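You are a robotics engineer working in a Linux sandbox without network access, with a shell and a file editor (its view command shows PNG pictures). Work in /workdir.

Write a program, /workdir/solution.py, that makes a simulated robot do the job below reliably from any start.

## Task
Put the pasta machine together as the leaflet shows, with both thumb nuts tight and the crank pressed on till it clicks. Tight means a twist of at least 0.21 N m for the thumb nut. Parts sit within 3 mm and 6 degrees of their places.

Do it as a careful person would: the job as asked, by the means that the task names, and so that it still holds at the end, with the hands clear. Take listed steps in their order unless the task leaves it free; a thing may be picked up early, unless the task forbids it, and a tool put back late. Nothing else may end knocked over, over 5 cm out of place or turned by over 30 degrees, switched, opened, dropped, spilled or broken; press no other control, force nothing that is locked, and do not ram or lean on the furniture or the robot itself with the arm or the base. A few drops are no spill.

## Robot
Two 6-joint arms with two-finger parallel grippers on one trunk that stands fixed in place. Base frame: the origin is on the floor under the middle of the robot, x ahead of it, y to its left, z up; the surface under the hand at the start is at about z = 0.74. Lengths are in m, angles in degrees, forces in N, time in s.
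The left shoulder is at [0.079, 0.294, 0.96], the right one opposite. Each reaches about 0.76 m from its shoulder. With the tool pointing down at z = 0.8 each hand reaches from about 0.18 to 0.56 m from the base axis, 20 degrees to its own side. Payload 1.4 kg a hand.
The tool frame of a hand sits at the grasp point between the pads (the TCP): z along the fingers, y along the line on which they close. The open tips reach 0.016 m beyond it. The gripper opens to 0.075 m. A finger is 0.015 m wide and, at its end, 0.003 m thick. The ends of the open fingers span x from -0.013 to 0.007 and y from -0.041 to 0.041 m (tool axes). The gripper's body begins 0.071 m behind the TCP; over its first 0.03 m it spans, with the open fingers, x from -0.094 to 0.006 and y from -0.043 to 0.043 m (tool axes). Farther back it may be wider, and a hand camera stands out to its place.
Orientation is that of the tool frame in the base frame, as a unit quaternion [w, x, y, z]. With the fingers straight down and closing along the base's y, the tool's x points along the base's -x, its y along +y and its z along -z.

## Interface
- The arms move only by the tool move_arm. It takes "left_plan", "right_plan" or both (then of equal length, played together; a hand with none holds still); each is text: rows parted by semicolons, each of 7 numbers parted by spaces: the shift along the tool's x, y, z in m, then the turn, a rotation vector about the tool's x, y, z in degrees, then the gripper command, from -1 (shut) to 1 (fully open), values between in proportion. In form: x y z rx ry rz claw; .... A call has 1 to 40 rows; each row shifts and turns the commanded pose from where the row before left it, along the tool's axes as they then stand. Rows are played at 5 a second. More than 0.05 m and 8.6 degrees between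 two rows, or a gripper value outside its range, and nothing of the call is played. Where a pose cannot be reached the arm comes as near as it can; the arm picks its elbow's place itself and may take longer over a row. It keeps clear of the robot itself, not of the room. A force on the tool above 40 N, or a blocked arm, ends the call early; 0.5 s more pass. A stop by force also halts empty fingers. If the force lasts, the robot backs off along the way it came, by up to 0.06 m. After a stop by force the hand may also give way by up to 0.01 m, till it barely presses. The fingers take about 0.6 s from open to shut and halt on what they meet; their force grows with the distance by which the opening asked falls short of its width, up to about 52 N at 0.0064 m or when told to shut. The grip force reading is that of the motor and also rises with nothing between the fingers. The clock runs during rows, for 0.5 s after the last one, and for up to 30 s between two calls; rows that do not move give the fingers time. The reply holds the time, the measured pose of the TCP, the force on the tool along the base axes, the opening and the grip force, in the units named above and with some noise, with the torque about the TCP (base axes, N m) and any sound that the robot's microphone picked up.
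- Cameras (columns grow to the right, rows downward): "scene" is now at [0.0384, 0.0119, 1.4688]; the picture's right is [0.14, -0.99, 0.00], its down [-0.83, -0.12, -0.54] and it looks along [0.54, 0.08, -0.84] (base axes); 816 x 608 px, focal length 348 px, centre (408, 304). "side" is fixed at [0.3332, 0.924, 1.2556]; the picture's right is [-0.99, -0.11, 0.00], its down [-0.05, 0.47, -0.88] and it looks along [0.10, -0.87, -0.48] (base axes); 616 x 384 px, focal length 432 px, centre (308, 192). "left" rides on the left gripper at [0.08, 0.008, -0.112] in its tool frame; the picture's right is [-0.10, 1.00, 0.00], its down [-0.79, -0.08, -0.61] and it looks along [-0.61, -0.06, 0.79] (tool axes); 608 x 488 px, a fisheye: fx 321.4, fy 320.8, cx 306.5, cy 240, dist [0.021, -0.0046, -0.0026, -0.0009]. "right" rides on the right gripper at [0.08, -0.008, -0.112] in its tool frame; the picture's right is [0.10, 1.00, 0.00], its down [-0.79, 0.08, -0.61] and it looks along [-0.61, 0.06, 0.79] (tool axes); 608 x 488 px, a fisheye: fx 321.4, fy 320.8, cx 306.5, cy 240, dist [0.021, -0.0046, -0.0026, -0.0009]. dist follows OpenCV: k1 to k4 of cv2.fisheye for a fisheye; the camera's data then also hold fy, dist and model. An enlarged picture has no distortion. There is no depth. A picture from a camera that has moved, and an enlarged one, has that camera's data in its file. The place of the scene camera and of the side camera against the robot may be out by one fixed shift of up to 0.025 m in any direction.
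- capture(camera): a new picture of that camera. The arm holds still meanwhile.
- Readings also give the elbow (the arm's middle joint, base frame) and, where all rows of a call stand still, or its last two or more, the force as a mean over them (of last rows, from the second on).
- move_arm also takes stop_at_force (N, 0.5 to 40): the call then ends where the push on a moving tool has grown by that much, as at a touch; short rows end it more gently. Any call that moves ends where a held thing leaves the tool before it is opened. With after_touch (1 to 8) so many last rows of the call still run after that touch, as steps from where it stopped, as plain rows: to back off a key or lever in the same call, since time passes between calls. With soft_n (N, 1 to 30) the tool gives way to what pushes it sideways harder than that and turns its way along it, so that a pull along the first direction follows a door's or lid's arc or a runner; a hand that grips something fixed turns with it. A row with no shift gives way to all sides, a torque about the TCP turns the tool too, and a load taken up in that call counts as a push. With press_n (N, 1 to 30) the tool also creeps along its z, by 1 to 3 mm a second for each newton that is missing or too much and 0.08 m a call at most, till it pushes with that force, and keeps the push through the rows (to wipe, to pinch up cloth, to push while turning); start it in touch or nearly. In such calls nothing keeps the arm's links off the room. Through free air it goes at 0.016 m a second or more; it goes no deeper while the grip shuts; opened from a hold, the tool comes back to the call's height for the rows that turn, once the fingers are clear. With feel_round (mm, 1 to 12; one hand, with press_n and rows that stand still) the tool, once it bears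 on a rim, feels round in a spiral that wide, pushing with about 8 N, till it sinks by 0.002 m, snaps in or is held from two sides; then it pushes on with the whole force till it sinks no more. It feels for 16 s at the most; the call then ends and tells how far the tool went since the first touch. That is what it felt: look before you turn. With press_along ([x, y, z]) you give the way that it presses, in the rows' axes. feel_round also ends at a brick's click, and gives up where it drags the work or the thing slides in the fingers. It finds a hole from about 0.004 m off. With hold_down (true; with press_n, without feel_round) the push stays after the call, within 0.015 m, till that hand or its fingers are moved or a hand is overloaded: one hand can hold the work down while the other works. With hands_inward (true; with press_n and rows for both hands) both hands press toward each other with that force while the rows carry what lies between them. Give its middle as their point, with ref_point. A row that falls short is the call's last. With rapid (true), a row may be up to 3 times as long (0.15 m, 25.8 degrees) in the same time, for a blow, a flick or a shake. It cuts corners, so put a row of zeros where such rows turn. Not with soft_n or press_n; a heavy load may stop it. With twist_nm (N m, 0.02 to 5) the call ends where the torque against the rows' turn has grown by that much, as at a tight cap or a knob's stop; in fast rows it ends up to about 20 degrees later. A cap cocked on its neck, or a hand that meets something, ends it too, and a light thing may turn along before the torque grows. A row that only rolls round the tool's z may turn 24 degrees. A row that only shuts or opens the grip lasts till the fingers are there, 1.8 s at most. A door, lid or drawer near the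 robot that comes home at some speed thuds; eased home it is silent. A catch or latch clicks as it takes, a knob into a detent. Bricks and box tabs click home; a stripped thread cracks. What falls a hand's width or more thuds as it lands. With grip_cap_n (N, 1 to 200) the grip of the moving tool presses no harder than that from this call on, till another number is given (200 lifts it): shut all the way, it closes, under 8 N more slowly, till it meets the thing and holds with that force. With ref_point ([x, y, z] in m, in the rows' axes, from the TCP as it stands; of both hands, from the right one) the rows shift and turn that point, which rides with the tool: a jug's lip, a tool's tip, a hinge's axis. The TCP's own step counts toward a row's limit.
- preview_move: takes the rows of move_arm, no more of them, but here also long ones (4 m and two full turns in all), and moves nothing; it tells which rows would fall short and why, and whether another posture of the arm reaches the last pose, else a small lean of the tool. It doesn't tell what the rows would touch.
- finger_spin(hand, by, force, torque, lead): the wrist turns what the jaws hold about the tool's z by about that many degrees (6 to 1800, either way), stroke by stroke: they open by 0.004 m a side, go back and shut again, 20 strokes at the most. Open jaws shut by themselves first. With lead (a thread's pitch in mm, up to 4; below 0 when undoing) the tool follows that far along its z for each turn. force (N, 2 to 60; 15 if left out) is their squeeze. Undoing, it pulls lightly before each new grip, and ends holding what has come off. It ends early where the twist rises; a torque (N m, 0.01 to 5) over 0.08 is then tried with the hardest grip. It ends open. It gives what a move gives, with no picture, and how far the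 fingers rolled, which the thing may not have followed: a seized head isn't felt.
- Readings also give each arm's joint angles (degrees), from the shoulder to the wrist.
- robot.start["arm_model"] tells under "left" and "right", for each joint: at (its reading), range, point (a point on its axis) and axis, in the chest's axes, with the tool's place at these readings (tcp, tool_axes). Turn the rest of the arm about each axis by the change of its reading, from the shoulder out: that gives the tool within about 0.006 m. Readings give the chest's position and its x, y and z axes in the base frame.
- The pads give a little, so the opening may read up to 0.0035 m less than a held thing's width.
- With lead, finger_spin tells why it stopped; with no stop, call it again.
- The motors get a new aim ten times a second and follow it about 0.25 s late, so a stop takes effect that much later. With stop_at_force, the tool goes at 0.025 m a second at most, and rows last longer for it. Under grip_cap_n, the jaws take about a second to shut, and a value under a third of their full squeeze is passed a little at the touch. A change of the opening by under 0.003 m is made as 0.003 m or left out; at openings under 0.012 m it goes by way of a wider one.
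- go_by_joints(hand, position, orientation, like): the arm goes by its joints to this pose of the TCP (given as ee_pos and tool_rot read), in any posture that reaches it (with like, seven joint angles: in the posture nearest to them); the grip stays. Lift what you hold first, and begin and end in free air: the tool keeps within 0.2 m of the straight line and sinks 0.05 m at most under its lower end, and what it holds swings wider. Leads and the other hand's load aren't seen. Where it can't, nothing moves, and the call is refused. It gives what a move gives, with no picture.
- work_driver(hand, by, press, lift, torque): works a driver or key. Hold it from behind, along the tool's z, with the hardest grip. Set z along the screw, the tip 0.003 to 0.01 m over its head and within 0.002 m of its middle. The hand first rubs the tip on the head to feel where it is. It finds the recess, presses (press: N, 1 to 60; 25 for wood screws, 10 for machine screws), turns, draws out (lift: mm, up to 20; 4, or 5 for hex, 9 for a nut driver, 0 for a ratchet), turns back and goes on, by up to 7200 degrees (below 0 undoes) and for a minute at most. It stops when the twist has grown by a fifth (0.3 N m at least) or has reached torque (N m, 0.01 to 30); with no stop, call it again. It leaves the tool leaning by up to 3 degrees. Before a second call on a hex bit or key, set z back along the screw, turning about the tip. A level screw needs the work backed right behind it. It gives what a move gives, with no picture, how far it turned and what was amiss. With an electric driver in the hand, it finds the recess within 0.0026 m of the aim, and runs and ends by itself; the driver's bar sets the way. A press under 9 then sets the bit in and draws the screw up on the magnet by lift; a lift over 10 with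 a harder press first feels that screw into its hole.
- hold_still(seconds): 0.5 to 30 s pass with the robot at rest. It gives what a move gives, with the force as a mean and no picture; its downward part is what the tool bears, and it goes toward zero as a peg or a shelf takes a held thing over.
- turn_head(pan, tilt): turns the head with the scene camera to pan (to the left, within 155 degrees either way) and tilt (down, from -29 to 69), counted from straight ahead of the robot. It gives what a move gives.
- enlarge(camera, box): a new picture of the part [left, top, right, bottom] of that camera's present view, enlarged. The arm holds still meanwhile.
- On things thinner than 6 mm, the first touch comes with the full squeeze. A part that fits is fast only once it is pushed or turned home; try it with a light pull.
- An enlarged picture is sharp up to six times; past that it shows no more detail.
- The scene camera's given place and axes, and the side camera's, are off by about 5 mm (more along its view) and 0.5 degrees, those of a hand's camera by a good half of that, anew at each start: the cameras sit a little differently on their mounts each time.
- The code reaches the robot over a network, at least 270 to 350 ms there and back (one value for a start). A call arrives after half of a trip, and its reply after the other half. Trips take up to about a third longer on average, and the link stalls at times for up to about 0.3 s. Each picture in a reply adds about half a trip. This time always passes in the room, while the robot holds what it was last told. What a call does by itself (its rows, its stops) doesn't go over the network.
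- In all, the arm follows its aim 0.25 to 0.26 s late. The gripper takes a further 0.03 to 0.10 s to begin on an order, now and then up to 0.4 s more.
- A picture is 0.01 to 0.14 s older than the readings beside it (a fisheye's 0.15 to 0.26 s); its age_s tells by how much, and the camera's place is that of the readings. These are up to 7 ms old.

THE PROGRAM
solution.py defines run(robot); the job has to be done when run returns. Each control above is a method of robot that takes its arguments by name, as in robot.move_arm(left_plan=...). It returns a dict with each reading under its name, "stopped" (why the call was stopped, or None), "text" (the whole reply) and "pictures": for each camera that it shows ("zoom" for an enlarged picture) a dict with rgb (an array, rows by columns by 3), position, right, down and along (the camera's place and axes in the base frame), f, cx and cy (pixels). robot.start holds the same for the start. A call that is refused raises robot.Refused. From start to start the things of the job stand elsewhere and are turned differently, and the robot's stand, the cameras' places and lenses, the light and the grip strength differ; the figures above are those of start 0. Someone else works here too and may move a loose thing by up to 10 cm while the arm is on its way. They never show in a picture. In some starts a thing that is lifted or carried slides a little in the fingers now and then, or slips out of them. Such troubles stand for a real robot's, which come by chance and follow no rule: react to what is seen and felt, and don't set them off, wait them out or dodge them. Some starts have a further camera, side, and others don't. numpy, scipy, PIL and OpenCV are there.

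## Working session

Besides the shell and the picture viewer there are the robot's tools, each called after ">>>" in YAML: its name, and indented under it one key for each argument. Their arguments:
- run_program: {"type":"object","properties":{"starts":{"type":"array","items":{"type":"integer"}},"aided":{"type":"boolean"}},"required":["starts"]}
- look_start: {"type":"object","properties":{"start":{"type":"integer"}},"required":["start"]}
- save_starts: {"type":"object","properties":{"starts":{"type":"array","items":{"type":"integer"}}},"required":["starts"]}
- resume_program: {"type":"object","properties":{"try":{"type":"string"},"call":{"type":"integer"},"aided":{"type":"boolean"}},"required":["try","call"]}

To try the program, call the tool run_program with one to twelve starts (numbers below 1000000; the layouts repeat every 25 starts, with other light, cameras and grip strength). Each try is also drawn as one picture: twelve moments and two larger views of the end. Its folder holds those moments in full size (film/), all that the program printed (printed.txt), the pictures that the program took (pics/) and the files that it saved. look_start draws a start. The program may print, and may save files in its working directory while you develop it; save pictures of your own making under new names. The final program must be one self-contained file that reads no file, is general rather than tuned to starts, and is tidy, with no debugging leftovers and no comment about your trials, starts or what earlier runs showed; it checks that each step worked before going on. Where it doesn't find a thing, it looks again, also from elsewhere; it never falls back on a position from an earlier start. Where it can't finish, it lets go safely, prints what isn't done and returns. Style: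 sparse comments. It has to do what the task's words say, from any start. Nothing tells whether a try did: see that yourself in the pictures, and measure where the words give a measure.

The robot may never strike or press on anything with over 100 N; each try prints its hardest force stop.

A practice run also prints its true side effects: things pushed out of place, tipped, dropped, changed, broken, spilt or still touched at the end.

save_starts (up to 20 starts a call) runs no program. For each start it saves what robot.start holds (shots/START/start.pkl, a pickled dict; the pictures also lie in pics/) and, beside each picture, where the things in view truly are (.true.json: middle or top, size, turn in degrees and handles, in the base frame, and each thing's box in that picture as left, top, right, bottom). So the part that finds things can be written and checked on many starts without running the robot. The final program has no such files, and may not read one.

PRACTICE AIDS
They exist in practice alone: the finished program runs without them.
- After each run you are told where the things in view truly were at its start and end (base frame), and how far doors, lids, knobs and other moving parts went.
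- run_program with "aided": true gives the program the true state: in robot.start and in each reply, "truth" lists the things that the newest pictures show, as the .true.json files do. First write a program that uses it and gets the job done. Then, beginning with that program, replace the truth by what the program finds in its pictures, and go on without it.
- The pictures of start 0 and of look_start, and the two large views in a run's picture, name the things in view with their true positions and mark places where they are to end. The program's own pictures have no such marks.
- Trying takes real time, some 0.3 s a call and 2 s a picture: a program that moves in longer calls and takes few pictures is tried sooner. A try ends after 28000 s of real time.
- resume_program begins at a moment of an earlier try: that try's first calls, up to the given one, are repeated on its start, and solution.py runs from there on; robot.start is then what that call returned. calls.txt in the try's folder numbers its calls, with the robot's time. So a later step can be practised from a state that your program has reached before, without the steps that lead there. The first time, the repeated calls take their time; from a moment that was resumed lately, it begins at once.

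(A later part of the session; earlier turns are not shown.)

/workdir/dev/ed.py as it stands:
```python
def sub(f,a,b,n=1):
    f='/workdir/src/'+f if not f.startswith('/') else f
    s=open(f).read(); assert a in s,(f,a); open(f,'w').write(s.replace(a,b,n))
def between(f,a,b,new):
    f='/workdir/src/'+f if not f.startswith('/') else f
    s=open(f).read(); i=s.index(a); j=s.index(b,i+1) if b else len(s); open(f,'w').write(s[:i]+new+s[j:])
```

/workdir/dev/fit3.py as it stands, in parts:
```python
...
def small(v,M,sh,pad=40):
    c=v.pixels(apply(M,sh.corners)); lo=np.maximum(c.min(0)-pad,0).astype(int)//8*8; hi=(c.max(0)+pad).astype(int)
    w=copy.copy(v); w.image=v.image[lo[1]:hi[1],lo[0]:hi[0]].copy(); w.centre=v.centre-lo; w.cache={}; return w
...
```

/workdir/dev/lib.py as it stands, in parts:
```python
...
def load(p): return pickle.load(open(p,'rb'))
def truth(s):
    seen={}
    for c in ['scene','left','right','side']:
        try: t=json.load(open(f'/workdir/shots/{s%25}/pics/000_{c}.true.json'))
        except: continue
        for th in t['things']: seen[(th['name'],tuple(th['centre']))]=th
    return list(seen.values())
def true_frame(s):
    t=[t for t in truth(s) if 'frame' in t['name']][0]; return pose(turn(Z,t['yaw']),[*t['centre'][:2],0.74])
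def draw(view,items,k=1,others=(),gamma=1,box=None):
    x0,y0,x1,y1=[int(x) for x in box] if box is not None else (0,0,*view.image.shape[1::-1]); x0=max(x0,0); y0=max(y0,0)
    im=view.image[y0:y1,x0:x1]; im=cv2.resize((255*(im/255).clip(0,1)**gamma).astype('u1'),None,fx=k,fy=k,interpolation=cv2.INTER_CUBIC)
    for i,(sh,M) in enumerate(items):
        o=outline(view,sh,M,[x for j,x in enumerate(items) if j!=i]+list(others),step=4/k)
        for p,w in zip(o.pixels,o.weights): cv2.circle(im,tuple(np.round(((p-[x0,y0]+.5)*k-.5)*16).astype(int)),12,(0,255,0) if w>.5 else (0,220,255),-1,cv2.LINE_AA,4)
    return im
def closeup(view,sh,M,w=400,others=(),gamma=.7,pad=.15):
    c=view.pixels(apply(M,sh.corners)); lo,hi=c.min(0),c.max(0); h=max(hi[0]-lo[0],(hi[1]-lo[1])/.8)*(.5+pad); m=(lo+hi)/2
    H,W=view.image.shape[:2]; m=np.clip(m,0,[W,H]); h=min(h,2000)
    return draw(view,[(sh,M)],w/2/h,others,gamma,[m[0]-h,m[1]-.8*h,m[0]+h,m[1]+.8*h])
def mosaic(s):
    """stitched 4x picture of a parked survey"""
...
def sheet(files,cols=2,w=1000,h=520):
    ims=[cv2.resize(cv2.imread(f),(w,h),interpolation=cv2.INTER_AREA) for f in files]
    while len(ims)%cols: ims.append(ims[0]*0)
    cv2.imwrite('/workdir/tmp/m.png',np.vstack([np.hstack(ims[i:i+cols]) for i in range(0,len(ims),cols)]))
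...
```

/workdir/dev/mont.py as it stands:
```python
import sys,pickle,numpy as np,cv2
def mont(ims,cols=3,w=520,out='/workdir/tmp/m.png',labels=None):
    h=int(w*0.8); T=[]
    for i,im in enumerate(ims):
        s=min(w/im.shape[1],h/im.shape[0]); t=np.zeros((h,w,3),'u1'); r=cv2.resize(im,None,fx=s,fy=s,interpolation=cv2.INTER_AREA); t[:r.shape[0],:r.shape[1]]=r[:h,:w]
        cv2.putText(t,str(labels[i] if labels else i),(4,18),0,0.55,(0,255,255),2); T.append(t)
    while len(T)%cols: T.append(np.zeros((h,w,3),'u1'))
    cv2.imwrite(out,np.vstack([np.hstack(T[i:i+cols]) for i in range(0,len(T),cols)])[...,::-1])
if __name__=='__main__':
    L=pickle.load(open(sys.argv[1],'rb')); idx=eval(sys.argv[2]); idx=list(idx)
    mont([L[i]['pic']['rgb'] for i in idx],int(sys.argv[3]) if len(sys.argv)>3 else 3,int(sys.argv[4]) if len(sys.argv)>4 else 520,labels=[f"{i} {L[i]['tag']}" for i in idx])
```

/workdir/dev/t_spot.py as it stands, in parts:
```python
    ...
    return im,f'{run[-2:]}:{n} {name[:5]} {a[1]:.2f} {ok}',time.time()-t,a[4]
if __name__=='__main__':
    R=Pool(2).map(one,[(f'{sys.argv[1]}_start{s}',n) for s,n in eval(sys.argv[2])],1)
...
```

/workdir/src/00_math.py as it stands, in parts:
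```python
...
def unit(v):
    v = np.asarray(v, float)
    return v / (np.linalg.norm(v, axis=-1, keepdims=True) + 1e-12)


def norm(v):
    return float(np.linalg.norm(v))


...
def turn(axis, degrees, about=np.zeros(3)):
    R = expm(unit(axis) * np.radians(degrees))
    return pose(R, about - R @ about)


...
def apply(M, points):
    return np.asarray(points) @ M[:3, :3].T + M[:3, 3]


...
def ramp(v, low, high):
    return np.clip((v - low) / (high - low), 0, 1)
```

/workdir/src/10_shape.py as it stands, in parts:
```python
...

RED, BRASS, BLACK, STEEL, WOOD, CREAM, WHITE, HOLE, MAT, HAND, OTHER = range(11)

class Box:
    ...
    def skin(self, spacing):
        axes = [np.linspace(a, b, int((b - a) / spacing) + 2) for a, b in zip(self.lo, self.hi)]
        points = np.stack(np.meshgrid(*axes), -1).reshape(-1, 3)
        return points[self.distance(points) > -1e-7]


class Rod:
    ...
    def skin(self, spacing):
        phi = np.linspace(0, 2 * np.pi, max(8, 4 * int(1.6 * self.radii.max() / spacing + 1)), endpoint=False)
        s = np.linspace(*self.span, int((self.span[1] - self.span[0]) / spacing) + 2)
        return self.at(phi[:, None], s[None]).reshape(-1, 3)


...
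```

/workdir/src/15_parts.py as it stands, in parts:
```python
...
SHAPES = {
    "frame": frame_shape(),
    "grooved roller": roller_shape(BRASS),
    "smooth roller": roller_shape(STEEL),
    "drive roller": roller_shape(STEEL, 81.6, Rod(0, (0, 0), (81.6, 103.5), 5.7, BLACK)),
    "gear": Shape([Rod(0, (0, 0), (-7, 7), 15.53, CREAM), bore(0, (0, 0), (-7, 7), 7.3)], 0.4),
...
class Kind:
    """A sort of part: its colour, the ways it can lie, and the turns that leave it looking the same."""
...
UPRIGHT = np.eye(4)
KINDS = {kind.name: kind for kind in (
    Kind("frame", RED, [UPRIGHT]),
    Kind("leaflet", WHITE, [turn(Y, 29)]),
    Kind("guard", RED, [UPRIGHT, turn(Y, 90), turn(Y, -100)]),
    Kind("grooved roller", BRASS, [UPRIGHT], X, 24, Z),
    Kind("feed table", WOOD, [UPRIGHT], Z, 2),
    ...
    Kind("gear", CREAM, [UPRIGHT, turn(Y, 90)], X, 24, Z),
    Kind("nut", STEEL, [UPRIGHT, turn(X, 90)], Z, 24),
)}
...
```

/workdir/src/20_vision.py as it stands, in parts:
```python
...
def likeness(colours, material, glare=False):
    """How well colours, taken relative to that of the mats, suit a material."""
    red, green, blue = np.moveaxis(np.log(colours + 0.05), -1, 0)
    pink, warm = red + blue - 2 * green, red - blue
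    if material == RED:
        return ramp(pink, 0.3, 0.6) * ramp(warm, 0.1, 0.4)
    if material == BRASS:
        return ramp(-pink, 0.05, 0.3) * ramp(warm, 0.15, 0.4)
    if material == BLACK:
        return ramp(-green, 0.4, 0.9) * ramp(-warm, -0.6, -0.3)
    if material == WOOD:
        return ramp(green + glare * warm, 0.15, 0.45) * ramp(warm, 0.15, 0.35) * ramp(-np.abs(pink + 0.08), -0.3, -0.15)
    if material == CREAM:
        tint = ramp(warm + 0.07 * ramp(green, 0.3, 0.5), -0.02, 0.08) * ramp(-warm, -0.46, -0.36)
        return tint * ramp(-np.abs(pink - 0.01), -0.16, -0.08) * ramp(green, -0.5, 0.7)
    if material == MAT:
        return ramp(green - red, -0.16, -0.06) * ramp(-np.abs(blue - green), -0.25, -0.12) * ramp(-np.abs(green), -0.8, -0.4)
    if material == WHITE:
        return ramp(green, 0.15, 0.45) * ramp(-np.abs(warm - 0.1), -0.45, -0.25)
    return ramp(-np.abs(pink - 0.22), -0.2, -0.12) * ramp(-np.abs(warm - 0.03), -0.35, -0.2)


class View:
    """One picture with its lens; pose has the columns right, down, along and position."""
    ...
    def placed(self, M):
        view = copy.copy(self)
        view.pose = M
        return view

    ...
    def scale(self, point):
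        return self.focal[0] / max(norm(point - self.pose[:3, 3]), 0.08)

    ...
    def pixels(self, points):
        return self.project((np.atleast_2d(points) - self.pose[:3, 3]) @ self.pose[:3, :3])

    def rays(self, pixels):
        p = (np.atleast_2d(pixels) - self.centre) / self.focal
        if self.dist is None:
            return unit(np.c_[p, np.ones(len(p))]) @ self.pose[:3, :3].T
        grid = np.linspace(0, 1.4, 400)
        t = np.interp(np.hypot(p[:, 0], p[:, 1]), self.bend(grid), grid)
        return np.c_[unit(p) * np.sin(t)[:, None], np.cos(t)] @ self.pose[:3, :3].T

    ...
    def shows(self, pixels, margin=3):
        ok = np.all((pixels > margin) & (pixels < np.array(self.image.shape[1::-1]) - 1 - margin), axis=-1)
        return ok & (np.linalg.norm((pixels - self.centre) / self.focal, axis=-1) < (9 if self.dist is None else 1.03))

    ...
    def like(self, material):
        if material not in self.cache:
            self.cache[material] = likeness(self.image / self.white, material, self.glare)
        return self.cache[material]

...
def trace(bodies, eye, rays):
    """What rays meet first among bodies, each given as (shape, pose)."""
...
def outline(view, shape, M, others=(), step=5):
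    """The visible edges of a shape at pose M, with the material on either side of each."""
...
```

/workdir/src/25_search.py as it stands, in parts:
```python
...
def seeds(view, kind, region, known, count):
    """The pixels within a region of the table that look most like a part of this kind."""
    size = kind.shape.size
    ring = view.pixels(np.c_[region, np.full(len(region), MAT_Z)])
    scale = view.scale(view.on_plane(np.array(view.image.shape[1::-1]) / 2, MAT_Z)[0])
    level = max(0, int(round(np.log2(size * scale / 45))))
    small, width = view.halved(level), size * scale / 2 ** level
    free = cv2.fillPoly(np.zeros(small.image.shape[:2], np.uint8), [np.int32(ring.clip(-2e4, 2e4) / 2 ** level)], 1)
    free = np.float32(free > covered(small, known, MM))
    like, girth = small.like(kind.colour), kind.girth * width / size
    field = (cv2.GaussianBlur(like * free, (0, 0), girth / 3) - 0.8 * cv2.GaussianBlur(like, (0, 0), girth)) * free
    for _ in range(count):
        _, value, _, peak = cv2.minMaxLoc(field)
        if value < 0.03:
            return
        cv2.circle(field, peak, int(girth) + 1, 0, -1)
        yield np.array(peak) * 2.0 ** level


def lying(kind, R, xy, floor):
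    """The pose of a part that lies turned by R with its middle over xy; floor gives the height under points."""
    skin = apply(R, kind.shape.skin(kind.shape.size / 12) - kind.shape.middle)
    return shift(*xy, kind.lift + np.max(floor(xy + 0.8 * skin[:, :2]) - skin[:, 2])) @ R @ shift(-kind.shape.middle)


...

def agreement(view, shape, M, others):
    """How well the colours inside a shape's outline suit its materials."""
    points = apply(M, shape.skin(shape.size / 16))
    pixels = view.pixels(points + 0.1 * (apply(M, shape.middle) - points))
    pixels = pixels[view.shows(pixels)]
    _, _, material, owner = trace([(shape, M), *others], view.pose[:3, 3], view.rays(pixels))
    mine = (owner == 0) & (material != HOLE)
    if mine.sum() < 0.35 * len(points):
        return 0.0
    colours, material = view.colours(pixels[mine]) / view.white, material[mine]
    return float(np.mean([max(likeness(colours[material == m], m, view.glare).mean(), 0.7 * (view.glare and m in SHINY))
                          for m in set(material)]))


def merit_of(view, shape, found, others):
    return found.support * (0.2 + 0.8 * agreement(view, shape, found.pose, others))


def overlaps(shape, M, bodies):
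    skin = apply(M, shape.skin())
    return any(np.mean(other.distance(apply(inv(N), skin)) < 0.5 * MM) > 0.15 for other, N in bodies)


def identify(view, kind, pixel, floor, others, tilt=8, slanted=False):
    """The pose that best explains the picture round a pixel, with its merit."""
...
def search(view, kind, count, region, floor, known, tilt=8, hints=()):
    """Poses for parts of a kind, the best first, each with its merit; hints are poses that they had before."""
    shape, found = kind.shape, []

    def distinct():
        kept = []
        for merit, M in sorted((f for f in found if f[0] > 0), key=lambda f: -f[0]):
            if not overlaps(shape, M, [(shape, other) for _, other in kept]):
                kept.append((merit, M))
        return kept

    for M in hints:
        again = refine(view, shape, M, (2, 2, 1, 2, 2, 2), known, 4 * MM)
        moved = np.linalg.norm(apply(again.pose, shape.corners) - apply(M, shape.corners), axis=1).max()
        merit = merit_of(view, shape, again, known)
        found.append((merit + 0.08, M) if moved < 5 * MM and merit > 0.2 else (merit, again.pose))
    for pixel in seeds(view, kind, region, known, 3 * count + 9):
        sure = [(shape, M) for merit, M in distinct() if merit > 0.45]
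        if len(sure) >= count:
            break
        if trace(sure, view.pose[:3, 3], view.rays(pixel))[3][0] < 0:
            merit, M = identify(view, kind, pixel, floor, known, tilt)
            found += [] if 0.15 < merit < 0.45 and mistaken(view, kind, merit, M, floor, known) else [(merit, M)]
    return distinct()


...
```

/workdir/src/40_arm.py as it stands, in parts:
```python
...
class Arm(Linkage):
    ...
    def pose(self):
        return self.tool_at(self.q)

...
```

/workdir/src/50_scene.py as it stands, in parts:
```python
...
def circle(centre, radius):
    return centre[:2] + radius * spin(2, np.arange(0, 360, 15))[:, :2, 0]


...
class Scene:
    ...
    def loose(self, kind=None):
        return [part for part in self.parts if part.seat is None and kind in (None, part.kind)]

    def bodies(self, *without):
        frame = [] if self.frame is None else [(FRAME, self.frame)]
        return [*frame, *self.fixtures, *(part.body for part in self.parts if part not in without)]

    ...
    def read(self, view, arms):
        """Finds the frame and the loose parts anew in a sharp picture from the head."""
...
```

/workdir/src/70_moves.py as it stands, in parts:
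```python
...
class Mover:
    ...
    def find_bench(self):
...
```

```bash
cd /workdir; cat > dev/t_scene.py <<'EOF'
from lib import *
from multiprocessing import Pool
cv2.setNumThreads(1)
def one(s):
    p,m=mosaic(s); sc=Scene(); t=time.time(); ok=sc.find_bench(p); v=View(m,sc.white)
    px=v.pixels(np.c_[np.tile(sc.region,(2,1)),np.repeat([TABLE_Z,TABLE_Z+.1],4)]); lo=np.maximum(px.min(0),0).astype(int)//16*16; hi=px.max(0).astype(int)
    v.image=v.image[lo[1]:hi[1],lo[0]:hi[0]].copy(); v.centre=v.centre-lo; sc.read(v,[]); v=v.placed(sc.eye); C=true_frame(s)@inv(sc.frame); errs=[]; worst=0
    for t_ in truth(s):
        k=[k for k in PARTS if k in t_['name']]
        if k:
            d=min([norm(apply(C,p.middle)-t_['centre']) for p in sc.parts if p.kind.name==k[0]]+[9])
            if d>.009: errs.append((k[0][:5],int(d*1e3)))
            else: worst=max(worst,d)
    low=' '.join(f'{k[:2]}{100*min([p.merit for p in sc.loose(KINDS[k])]+[9]):.0f}' for k in PARTS)
    print(s,ok,len(sc.parts),'%.0fs'%(time.time()-t),low,round(worst*1e3,1),errs,flush=True)
    im=draw(v,[p.body for p in sc.parts]+[(SHAPES['mat'],M) for M in sc.mats],1,[(FRAME,sc.frame)]+sc.fixtures,.75)
    cv2.imwrite(f'/workdir/tmp/parts{s}.png',im[...,::-1]); pickle.dump(sc,open(f'/workdir/data/scene{s}.pkl','wb'))
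if __name__=='__main__': Pool(2).map(one,eval(sys.argv[1]),1)
EOF
cd dev; python3 t_scene.py LAYOUTS
```

```text
0 True 19 19s gu59 gr39 fe86 ke65 dr54 sm42 bl73 ge41 cr44 nu51 4.2 []
1 True 19 20s gu64 gr45 fe72 ke70 dr54 sm43 bl72 ge26 cr40 nu30 4.7 []
3 True 19 19s gu49 gr48 fe77 ke77 dr47 sm41 bl32 ge34 cr45 nu50 4.3 []
2 True 19 25s gu55 gr43 fe86 ke81 dr50 sm34 bl35 ge38 cr41 nu52 3.2 []
5 True 19 24s gu48 gr44 fe87 ke70 dr41 sm33 bl68 ge41 cr28 nu39 5.3 []
6 True 19 20s gu58 gr33 fe90 ke61 dr50 sm34 bl55 ge37 cr36 nu55 3.6 []
7 True 19 20s gu25 gr44 fe84 ke73 dr50 sm33 bl69 ge38 cr37 nu50 3.2 []
8 True 19 19s gu41 gr40 fe86 ke76 dr46 sm34 bl68 ge32 cr29 nu41 5.3 []
9 True 19 24s gu47 gr41 fe82 ke67 dr48 sm35 bl74 ge28 cr41 nu33 5.3 []
10 True 19 26s gu44 gr35 fe67 ke65 dr46 sm27 bl77 ge29 cr28 nu24 5.8 [('gear', 52), ('gear', 104), ('gear', 85)]
11 True 19 24s gu56 gr43 fe72 ke62 dr45 sm29 bl71 ge37 cr38 nu43 3.5 []
12 True 19 25s gu57 gr41 fe86 ke83 dr46 sm36 bl28 ge35 cr29 nu54 4.8 []
14 True 19 17s gu66 gr38 fe90 ke45 dr50 sm36 bl66 ge40 cr38 nu56 5.5 []
13 True 18 23s gu62 gr33 fe88 ke71 dr40 sm26 bl72 ge34 cr42 nu41 4.5 [('block', 80)]
16 True 19 26s gu59 gr42 fe78 ke69 dr48 sm33 bl30 ge35 cr33 nu49 4.1 []
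15 True 19 34s gu58 gr37 fe83 ke43 dr42 sm26 bl18 ge39 cr23 nu29 5.3 []
17 True 19 23s gu64 gr51 fe68 ke65 dr50 sm42 bl61 ge28 cr35 nu41 5.2 []
18 True 19 23s gu50 gr49 fe94 ke68 dr48 sm37 bl75 ge37 cr33 nu42 4.4 []
19 True 19 19s gu68 gr45 fe91 ke52 dr42 sm39 bl72 ge40 cr47 nu41 4.8 []
20 True 19 25s gu68 gr42 fe85 ke62 dr47 sm38 bl58 ge36 cr34 nu37 4.3 []
21 True 19 26s gu48 gr46 fe69 ke79 dr37 sm29 bl64 ge29 cr27 nu38 6.4 []
22 True 19 25s gu48 gr42 fe74 ke62 dr39 sm26 bl69 ge36 cr36 nu50 4.0 []
24 True 19 16s gu60 gr33 fe90 ke66 dr59 sm38 bl68 ge30 cr48 nu54 3.5 [('feed ', 9)]
```

```bash
cd /workdir; rm -f tmp/m.png; cd dev; python3 - <<'EOF'
from lib import *
sheet([f'/workdir/tmp/parts{s}.png' for s in (10,15)],1,1700,720)
EOF
```

```text
(no output)
```

View /workdir/tmp/m.png

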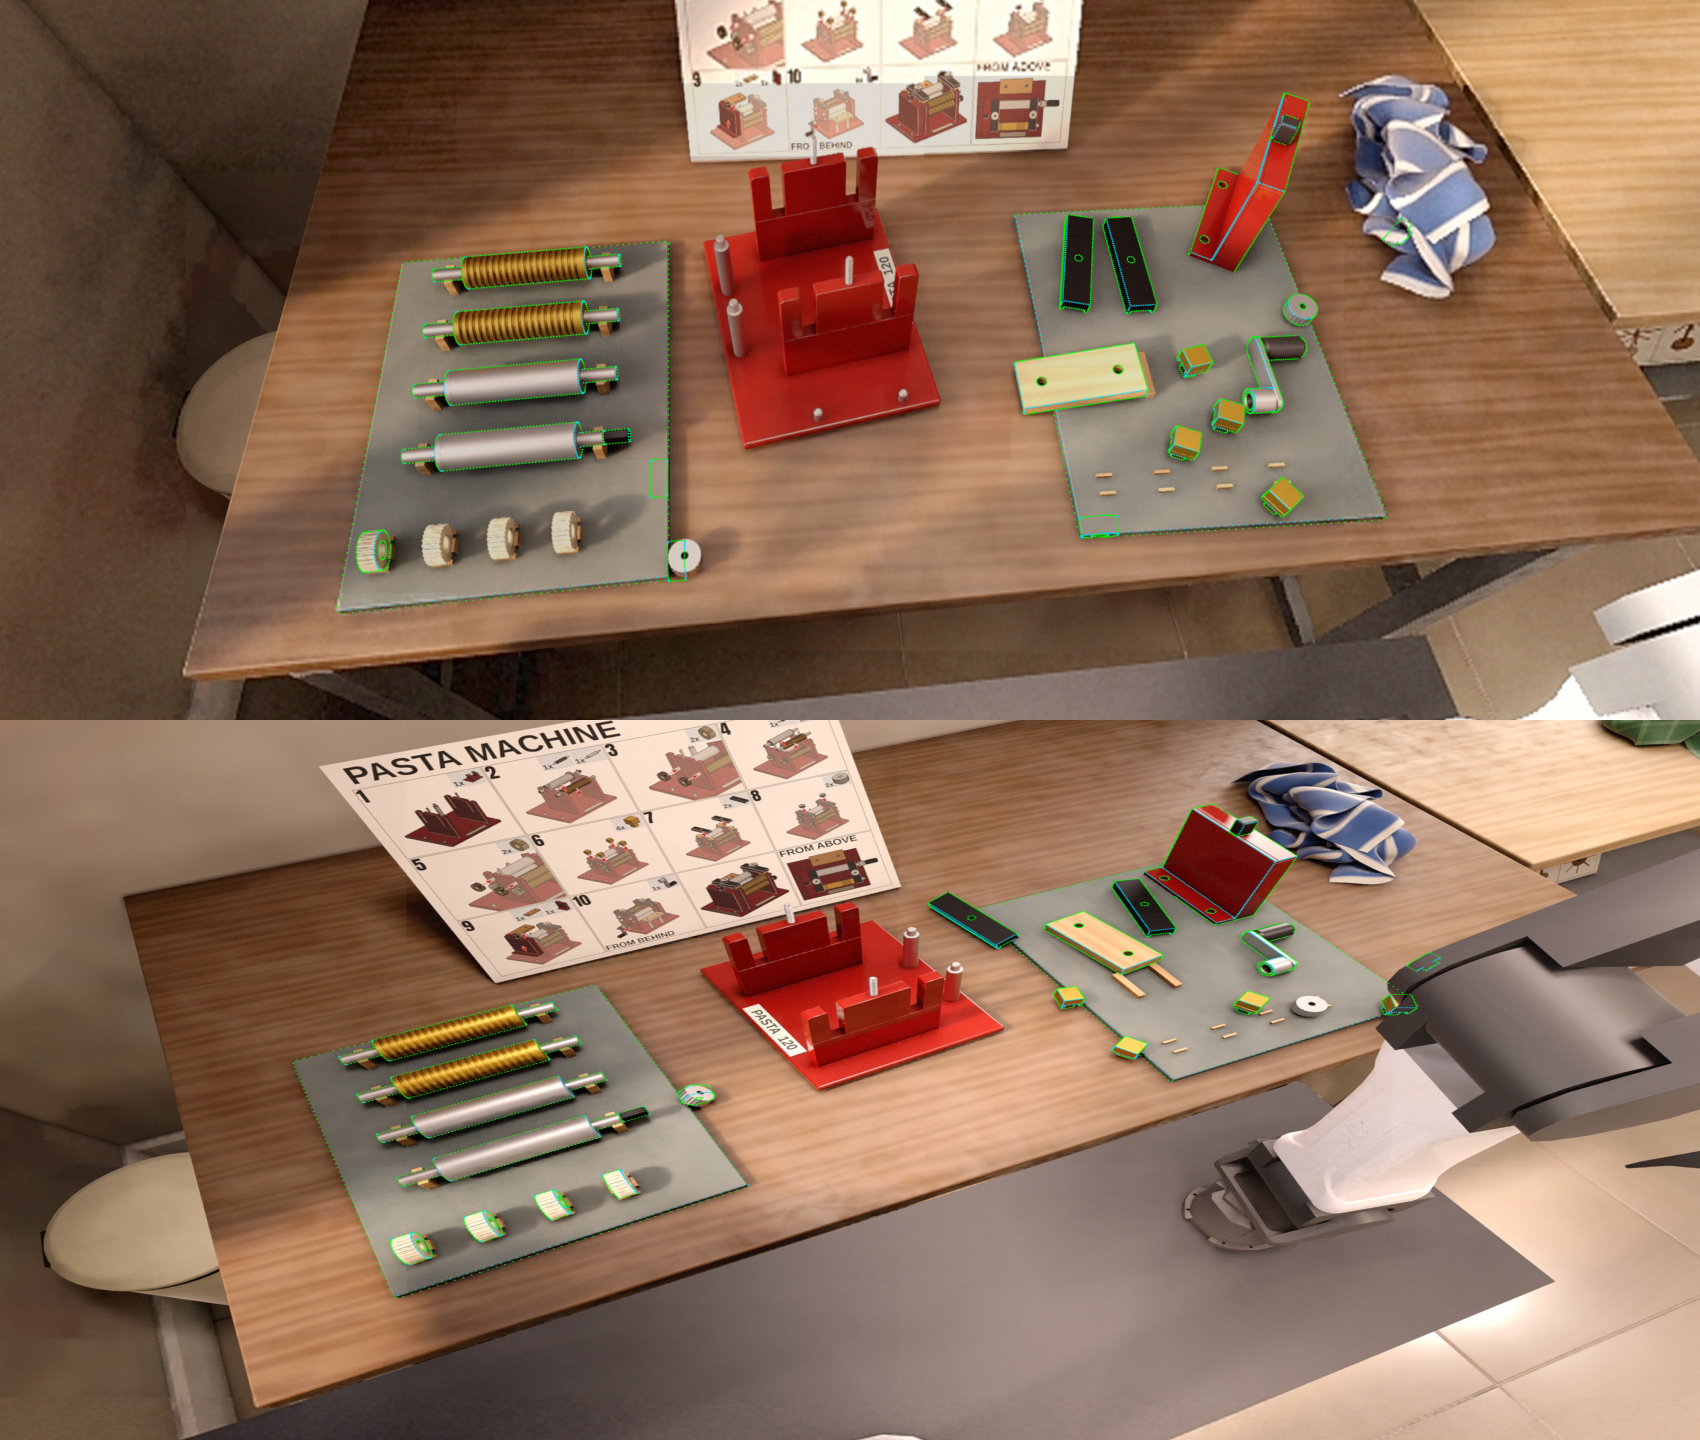

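```bash
cd /workdir/dev; cat > /tmp/e.py <<'EOF'
from ed import *
between('25_search.py','    like, girth = small.like','def lying(kind','''    like, girth, logs = small.like(kind.colour), kind.girth * width / size, np.log(small.image + 20)
    coloured = cv2.GaussianBlur(like * free, (0, 0), girth / 3) - 0.8 * cv2.GaussianBlur(like, (0, 0), girth)
    ground = np.log(cv2.medianBlur(np.uint8(small.image), 2 * int(1.5 * girth) + 1) + np.float32(20))
    odd = cv2.GaussianBlur(np.float32(ramp(np.abs(logs - ground).max(2), 0.1, 0.3)) * free, (0, 0), girth / 3)
    fields = [field * free for field in (coloured * (0.3 + odd), odd * (0.3 + cv2.GaussianBlur(like, (0, 0), girth / 3)))]
    for i in range(count):
        _, value, _, peak = cv2.minMaxLoc(fields[i % 2])
        for field in fields:
            cv2.circle(field, peak, int(girth) + 1, 0, -1)
        if value > 0.02:
            yield np.array(peak) * 2.0 ** level


''')
between('25_search.py','def agreement(','def merit_of','''def agreement(view, shape, M, others):
    """How well the colours inside a shape's outline suit its materials and differ from those round it."""
    points, middle = apply(M, shape.skin(shape.size / 16)), apply(M, shape.middle)
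    pixels = view.pixels(points + 0.1 * (middle - points))
    pixels = pixels[view.shows(pixels)]
    _, _, material, owner = trace([(shape, M), *others], view.pose[:3, 3], view.rays(pixels))
    mine = (owner == 0) & (material != HOLE)
    if mine.sum() < 0.35 * len(points):
        return 0.0
    colours, material = view.colours(pixels[mine]) / view.white, material[mine]
    rim = outline(view, shape, M)
    outside = np.vstack([rim.pixels + side * rim.normals * 3 * MM * view.scale(middle) for side in SIDES])
    outside = outside[trace([(shape, M)], view.pose[:3, 3], view.rays(outside))[3] < 0][::2]
    if not len(outside):
        return 0.0
    apart = np.abs(np.log(colours[::2, None] + 0.2) - np.log(view.colours(outside) / view.white + 0.2)).max(2)
    distinct = ramp(np.mean(ramp(np.percentile(apart, 25, axis=1), 0.04, 0.14)), 0.1, 0.55)
    return float(distinct * np.mean([max(likeness(colours[material == m], m, view.glare).mean(),
                                         (0.7 if view.glare else 0.3) * (m in SHINY)) for m in set(material)]))


''')
sub('25_search.py','known, 3 * count + 9):','known, 4 * count + 12):')
EOF
PYTHONPATH=$PYTHONPATH:. python3 /tmp/e.py; python3 t_scene.py LAYOUTS
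```

```text
0 True 19 20s gu59 gr39 fe86 ke64 dr54 sm42 bl73 ge41 cr44 nu51 4.2 []
1 True 19 22s gu64 gr45 fe72 ke70 dr54 sm43 bl72 ge26 cr40 nu30 4.8 []
3 True 19 18s gu49 gr48 fe77 ke78 dr47 sm41 bl32 ge34 cr45 nu50 4.3 []
2 True 19 27s gu55 gr43 fe86 ke81 dr50 sm34 bl35 ge38 cr41 nu52 3.2 []
6 True 19 25s gu58 gr33 fe90 ke61 dr49 sm34 bl55 ge37 cr36 nu55 3.6 []
5 True 19 34s gu52 gr45 fe87 ke70 dr41 sm33 bl68 ge41 cr28 nu39 5.3 []
8 True 19 30s gu45 gr40 fe86 ke76 dr46 sm34 bl68 ge32 cr29 nu41 5.3 []
7 True 19 39s gu32 gr44 fe84 ke73 dr50 sm33 bl69 ge38 cr37 nu50 3.1 []
9 True 19 31s gu48 gr41 fe82 ke67 dr48 sm35 bl74 ge28 cr41 nu32 5.3 []
10 True 19 33s gu46 gr35 fe67 ke65 dr46 sm27 bl77 ge37 cr28 nu24 5.8 []
11 True 19 32s gu56 gr43 fe72 ke62 dr45 sm29 bl71 ge37 cr38 nu43 3.5 []
12 True 19 37s gu57 gr41 fe86 ke83 dr46 sm36 bl28 ge35 cr29 nu54 4.8 []
14 True 19 28s gu66 gr38 fe90 ke45 dr50 sm36 bl66 ge40 cr38 nu56 5.6 []
13 True 19 44s gu62 gr34 fe88 ke71 dr40 sm26 bl40 ge33 cr42 nu41 4.5 [('block', 80)]
16 True 19 38s gu59 gr42 fe78 ke69 dr48 sm33 bl30 ge35 cr33 nu49 4.1 []
15 True 19 52s gu58 gr37 fe83 ke43 dr42 sm26 bl51 ge39 cr25 nu23 5.4 [('block', 119)]
17 True 19 33s gu64 gr51 fe68 ke66 dr50 sm42 bl61 ge28 cr35 nu41 5.2 []
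18 True 19 27s gu49 gr48 fe94 ke68 dr48 sm37 bl75 ge37 cr34 nu42 4.4 []
19 True 19 19s gu68 gr45 fe91 ke52 dr42 sm39 bl72 ge39 cr47 nu42 4.8 []
20 True 19 25s gu68 gr42 fe85 ke62 dr47 sm38 bl59 ge36 cr34 nu37 4.4 []
21 True 19 26s gu48 gr46 fe69 ke79 dr37 sm29 bl64 ge29 cr27 nu38 6.4 []
22 True 19 27s gu51 gr42 fe74 ke62 dr39 sm26 bl69 ge36 cr36 nu50 4.0 []
24 True 19 14s gu60 gr33 fe90 ke66 dr59 sm38 bl68 ge30 cr48 nu54 3.5 [('feed ', 9)]
```

```bash
cd /workdir; rm -f tmp/m.png; cd dev; cat > /tmp/a.py <<'EOF'
from lib import *
ims=[];labs=[]
for s,name in [(13,'block'),(15,'block'),(15,'nut'),(10,'nut'),(1,'nut'),(9,'nut'),(3,'block'),(2,'block'),(12,'block'),(16,'block'),(7,'guard'),(1,'gear'),(15,'crank'),(9,'gear'),(21,'gear'),(17,'gear'),(20,'nut'),(21,'nut')]:
    sc=load(f'/workdir/data/scene{s}.pkl'); p,m=mosaic(s); v=View(m,sc.white).placed(sc.eye)
    for part in sorted(sc.loose(KINDS[name]),key=lambda p:p.merit)[:1]:
        ims.append(closeup(v,*part.body,300,pad=.6)); labs.append(f'{s} {name} {part.merit:.2f}')
mont(ims,6,290,labels=labs)
EOF
PYTHONPATH=$PYTHONPATH:. python3 /tmp/a.py
```

```text
(no output)
```

View /workdir/tmp/m.png

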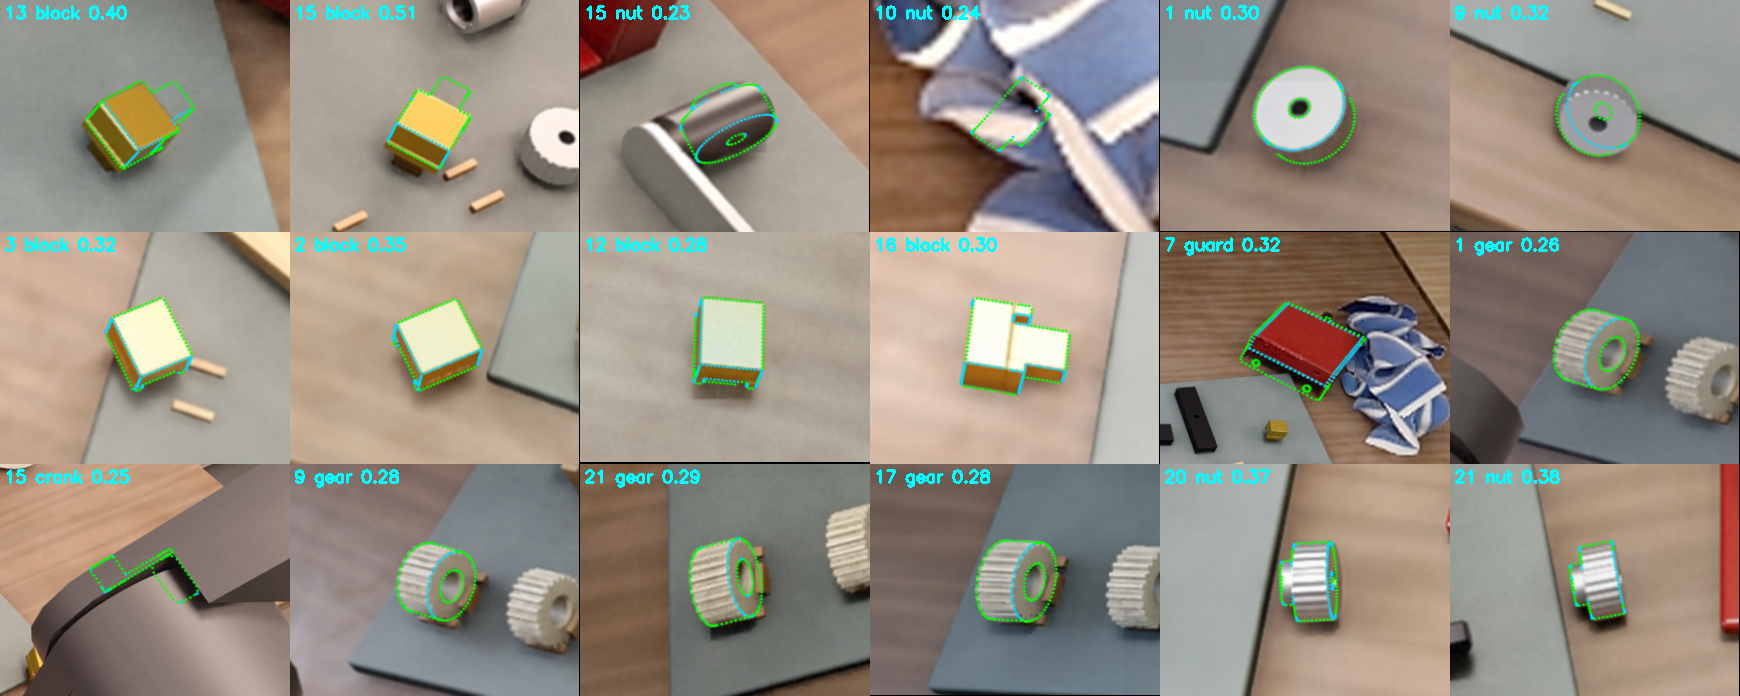

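```bash
cd /workdir; rm -f tmp/m.png; cd dev; cat > /tmp/e.py <<'EOF'
from ed import *
sub('25_search.py','''            if not overlaps(shape, M, [(shape, other) for _, other in kept]):
                kept.append((merit, M))''','''            middle = apply(M, shape.middle)
            apart = [np.cross(apply(N, shape.middle) - middle, unit(middle - view.pose[:3, 3])) for _, N in kept]
            if all(norm(v) > 0.55 * kind.girth for v in apart) and not overlaps(shape, M, [(shape, N) for _, N in kept]):
                kept.append((merit, M))''')
sub('15_parts.py','Kind("nut", STEEL, [UPRIGHT, turn(X, 90)], Z, 24)','Kind("nut", STEEL, [UPRIGHT, turn(X, 90), turn(X, 180)], Z, 24)')
EOF
PYTHONPATH=$PYTHONPATH:. python3 /tmp/e.py; cat > /tmp/a.py <<'EOF'
from lib import *
ims=[];labs=[]
for s,uv in [(15,(1311/1700,285/720)),(10,(684/1700,556/720))]:
    sc=load(f'/workdir/data/scene{s}.pkl'); p,m=mosaic(s); v=View(m,sc.white)
    px=v.pixels(np.c_[np.tile(sc.region,(2,1)),np.repeat([TABLE_Z,TABLE_Z+.1],4)]); lo=np.maximum(px.min(0),0).astype(int)//16*16; hi=px.max(0).astype(int)
    v.image=v.image[lo[1]:hi[1],lo[0]:hi[0]].copy(); v.centre=v.centre-lo; v=v.placed(sc.eye); px=np.array(uv)*v.image.shape[1::-1]
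    known=[b for b in sc.bodies() if b[0] is not SHAPES['nut']]
    print([int(norm(q-px)) for q in seeds(v,KINDS['nut'],sc.region,known,20)])
    for name in ('nut','gear'):
        k=KINDS[name]; m,M=identify(v,k,px,sc.floor,known); a=agreement(v,k.shape,M,known); print(s,name,m,a)
        ims.append(closeup(v,k.shape,M,300,pad=.6))
    c=np.log(v.colours(px[None]+[[8,0],[0,8],[0,18]])/v.white+.05); print(c[:,1],c[:,0]+c[:,2]-2*c[:,1],c[:,0]-c[:,2],v.white)
mont(ims,6,290)
EOF
PYTHONPATH=$PYTHONPATH:. python3 /tmp/a.py
```

```text
[1045, 184, 205, 176, 2081, 200, 2135, 277, 119, 141, 1927, 353, 2103, 339, 1, 240, 223, 396, 171, 439]
15 nut 0.20748928505095815 0.4503062963485718
15 gear 0.1500782419931082 0.18112538754940033
[ 0.4768  0.7136 -0.3346] [0.0541 0.0689 0.0593] [-0.0669 -0.0404  0.0795] [125.9778 118.6234 105.7975]
[1201, 1478, 1381, 1426, 3, 1405, 1101, 1410, 271, 1527, 914, 1392, 220, 1376, 382, 1367, 1579, 503, 456, 512]
10 nut 0.20074586178997222 0.34625551104545593
10 gear 0.29516908559780336 0.5257725119590759
[0.6588 0.845  0.8365] [0.0664 0.042  0.0381] [-0.0191 -0.0203  0.0017] [87.3797 83.8717 76.1096]
```

View /workdir/tmp/m.png

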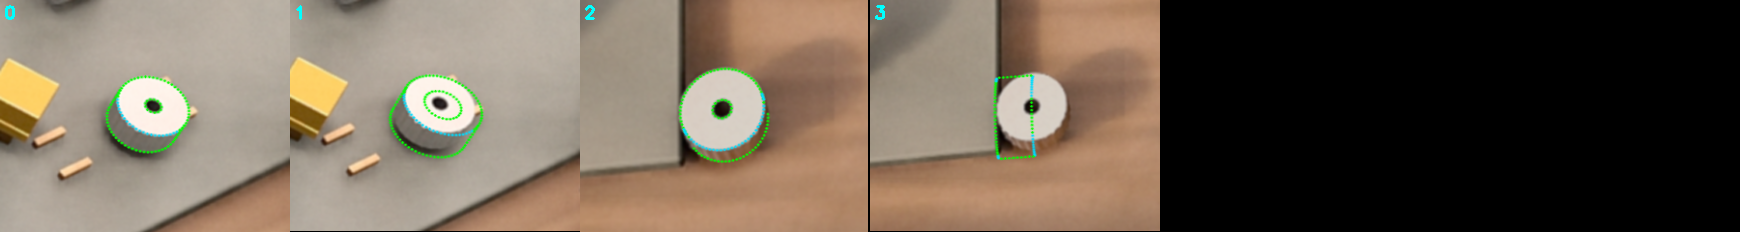

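```bash
cd /workdir/dev; cat > /tmp/e.py <<'EOF'
from ed import *
sub('20_vision.py','''    return ramp(-np.abs(pink - 0.22), -0.2, -0.12) * ramp''','''    if material == CLOTH:
        return ramp(-warm, 0.3, 0.5)
    return ramp(pink + 0.05 * ramp(green, 0.3, 0.6), 0.02, 0.1) * ramp(-pink, -0.42, -0.34) * ramp''')
sub('10_shape.py','HOLE, MAT, HAND, OTHER = range(11)','HOLE, MAT, CLOTH, HAND, OTHER = range(12)')
sub('25_search.py','''    fields = [field * free for''','''    free *= 1 - 0.8 * ramp(cv2.GaussianBlur(small.like(CLOTH), (0, 0), girth / 2), 0.05, 0.25)
    fields = [field * free for''')
EOF
PYTHONPATH=$PYTHONPATH:. python3 /tmp/e.py; grep -n "HAND\b" ../src/*.py | head -3; python3 t_scene.py LAYOUTS
```

```text
../src/10_shape.py:3:RED, BRASS, BLACK, STEEL, WOOD, CREAM, WHITE, HOLE, MAT, CLOTH, HAND, OTHER = range(12)
../src/35_hand.py:4:PALM = [Box((-94, 7), (-43, 43), (-101, -69), HAND), Rod(2, (-44, 0), (-140, -101), 33, HAND),
../src/35_hand.py:5:        Box((-85, -3), (-42, 42), (-205, -135), HAND)]
0 True 19 24s gu59 gr40 fe86 ke64 dr54 sm42 bl73 ge41 cr44 nu52 4.2 []
1 True 19 32s gu64 gr45 fe72 ke70 dr54 sm44 bl72 ge26 cr44 nu40 4.7 []
3 True 19 19s gu49 gr48 fe77 ke77 dr47 sm41 bl32 ge34 cr46 nu50 4.3 []
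2 True 19 31s gu55 gr43 fe86 ke81 dr50 sm34 bl35 ge38 cr41 nu52 3.1 []
6 True 19 26s gu58 gr33 fe90 ke61 dr50 sm34 bl55 ge37 cr36 nu54 3.6 []
5 True 19 38s gu52 gr45 fe87 ke70 dr41 sm33 bl69 ge42 cr29 nu42 5.3 []
7 True 19 34s gu29 gr44 fe84 ke73 dr50 sm33 bl69 ge38 cr38 nu52 3.5 []
8 True 19 32s gu45 gr40 fe86 ke76 dr46 sm34 bl68 ge32 cr29 nu37 5.3 []
9 True 19 27s gu48 gr40 fe82 ke67 dr48 sm35 bl74 ge28 cr42 nu32 5.2 []
10 True 19 27s gu46 gr35 fe67 ke65 dr46 sm29 bl76 ge37 cr30 nu45 5.8 []
11 True 19 28s gu56 gr43 fe72 ke62 dr45 sm29 bl71 ge37 cr38 nu43 3.5 []
12 True 19 34s gu57 gr41 fe86 ke83 dr46 sm36 bl28 ge35 cr29 nu54 4.8 []
13 True 18 39s gu62 gr34 fe88 ke71 dr40 sm26 bl72 ge33 cr42 nu41 4.5 [('block', 80)]
14 True 19 25s gu66 gr38 fe90 ke45 dr50 sm36 bl66 ge40 cr38 nu57 5.5 []
16 True 19 34s gu58 gr42 fe78 ke69 dr48 sm33 bl30 ge35 cr35 nu52 4.1 []
15 True 19 50s gu58 gr38 fe83 ke43 dr43 sm27 bl18 ge39 cr27 nu29 5.4 []
17 True 19 28s gu64 gr51 fe68 ke65 dr50 sm42 bl61 ge28 cr36 nu51 5.2 []
18 True 19 29s gu49 gr48 fe94 ke68 dr48 sm37 bl75 ge37 cr33 nu42 4.4 []
19 True 19 22s gu68 gr45 fe91 ke52 dr42 sm39 bl72 ge39 cr47 nu42 4.8 []
20 True 19 29s gu68 gr42 fe85 ke62 dr47 sm38 bl59 ge36 cr35 nu38 4.4 []
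21 True 19 30s gu48 gr46 fe69 ke79 dr37 sm29 bl63 ge29 cr29 nu38 6.4 []
24 True 19 15s gu60 gr33 fe90 ke66 dr59 sm38 bl68 ge30 cr48 nu54 3.5 [('feed ', 9)]
22 True 19 29s gu51 gr42 fe74 ke62 dr39 sm26 bl69 ge36 cr36 nu47 4.0 []
```

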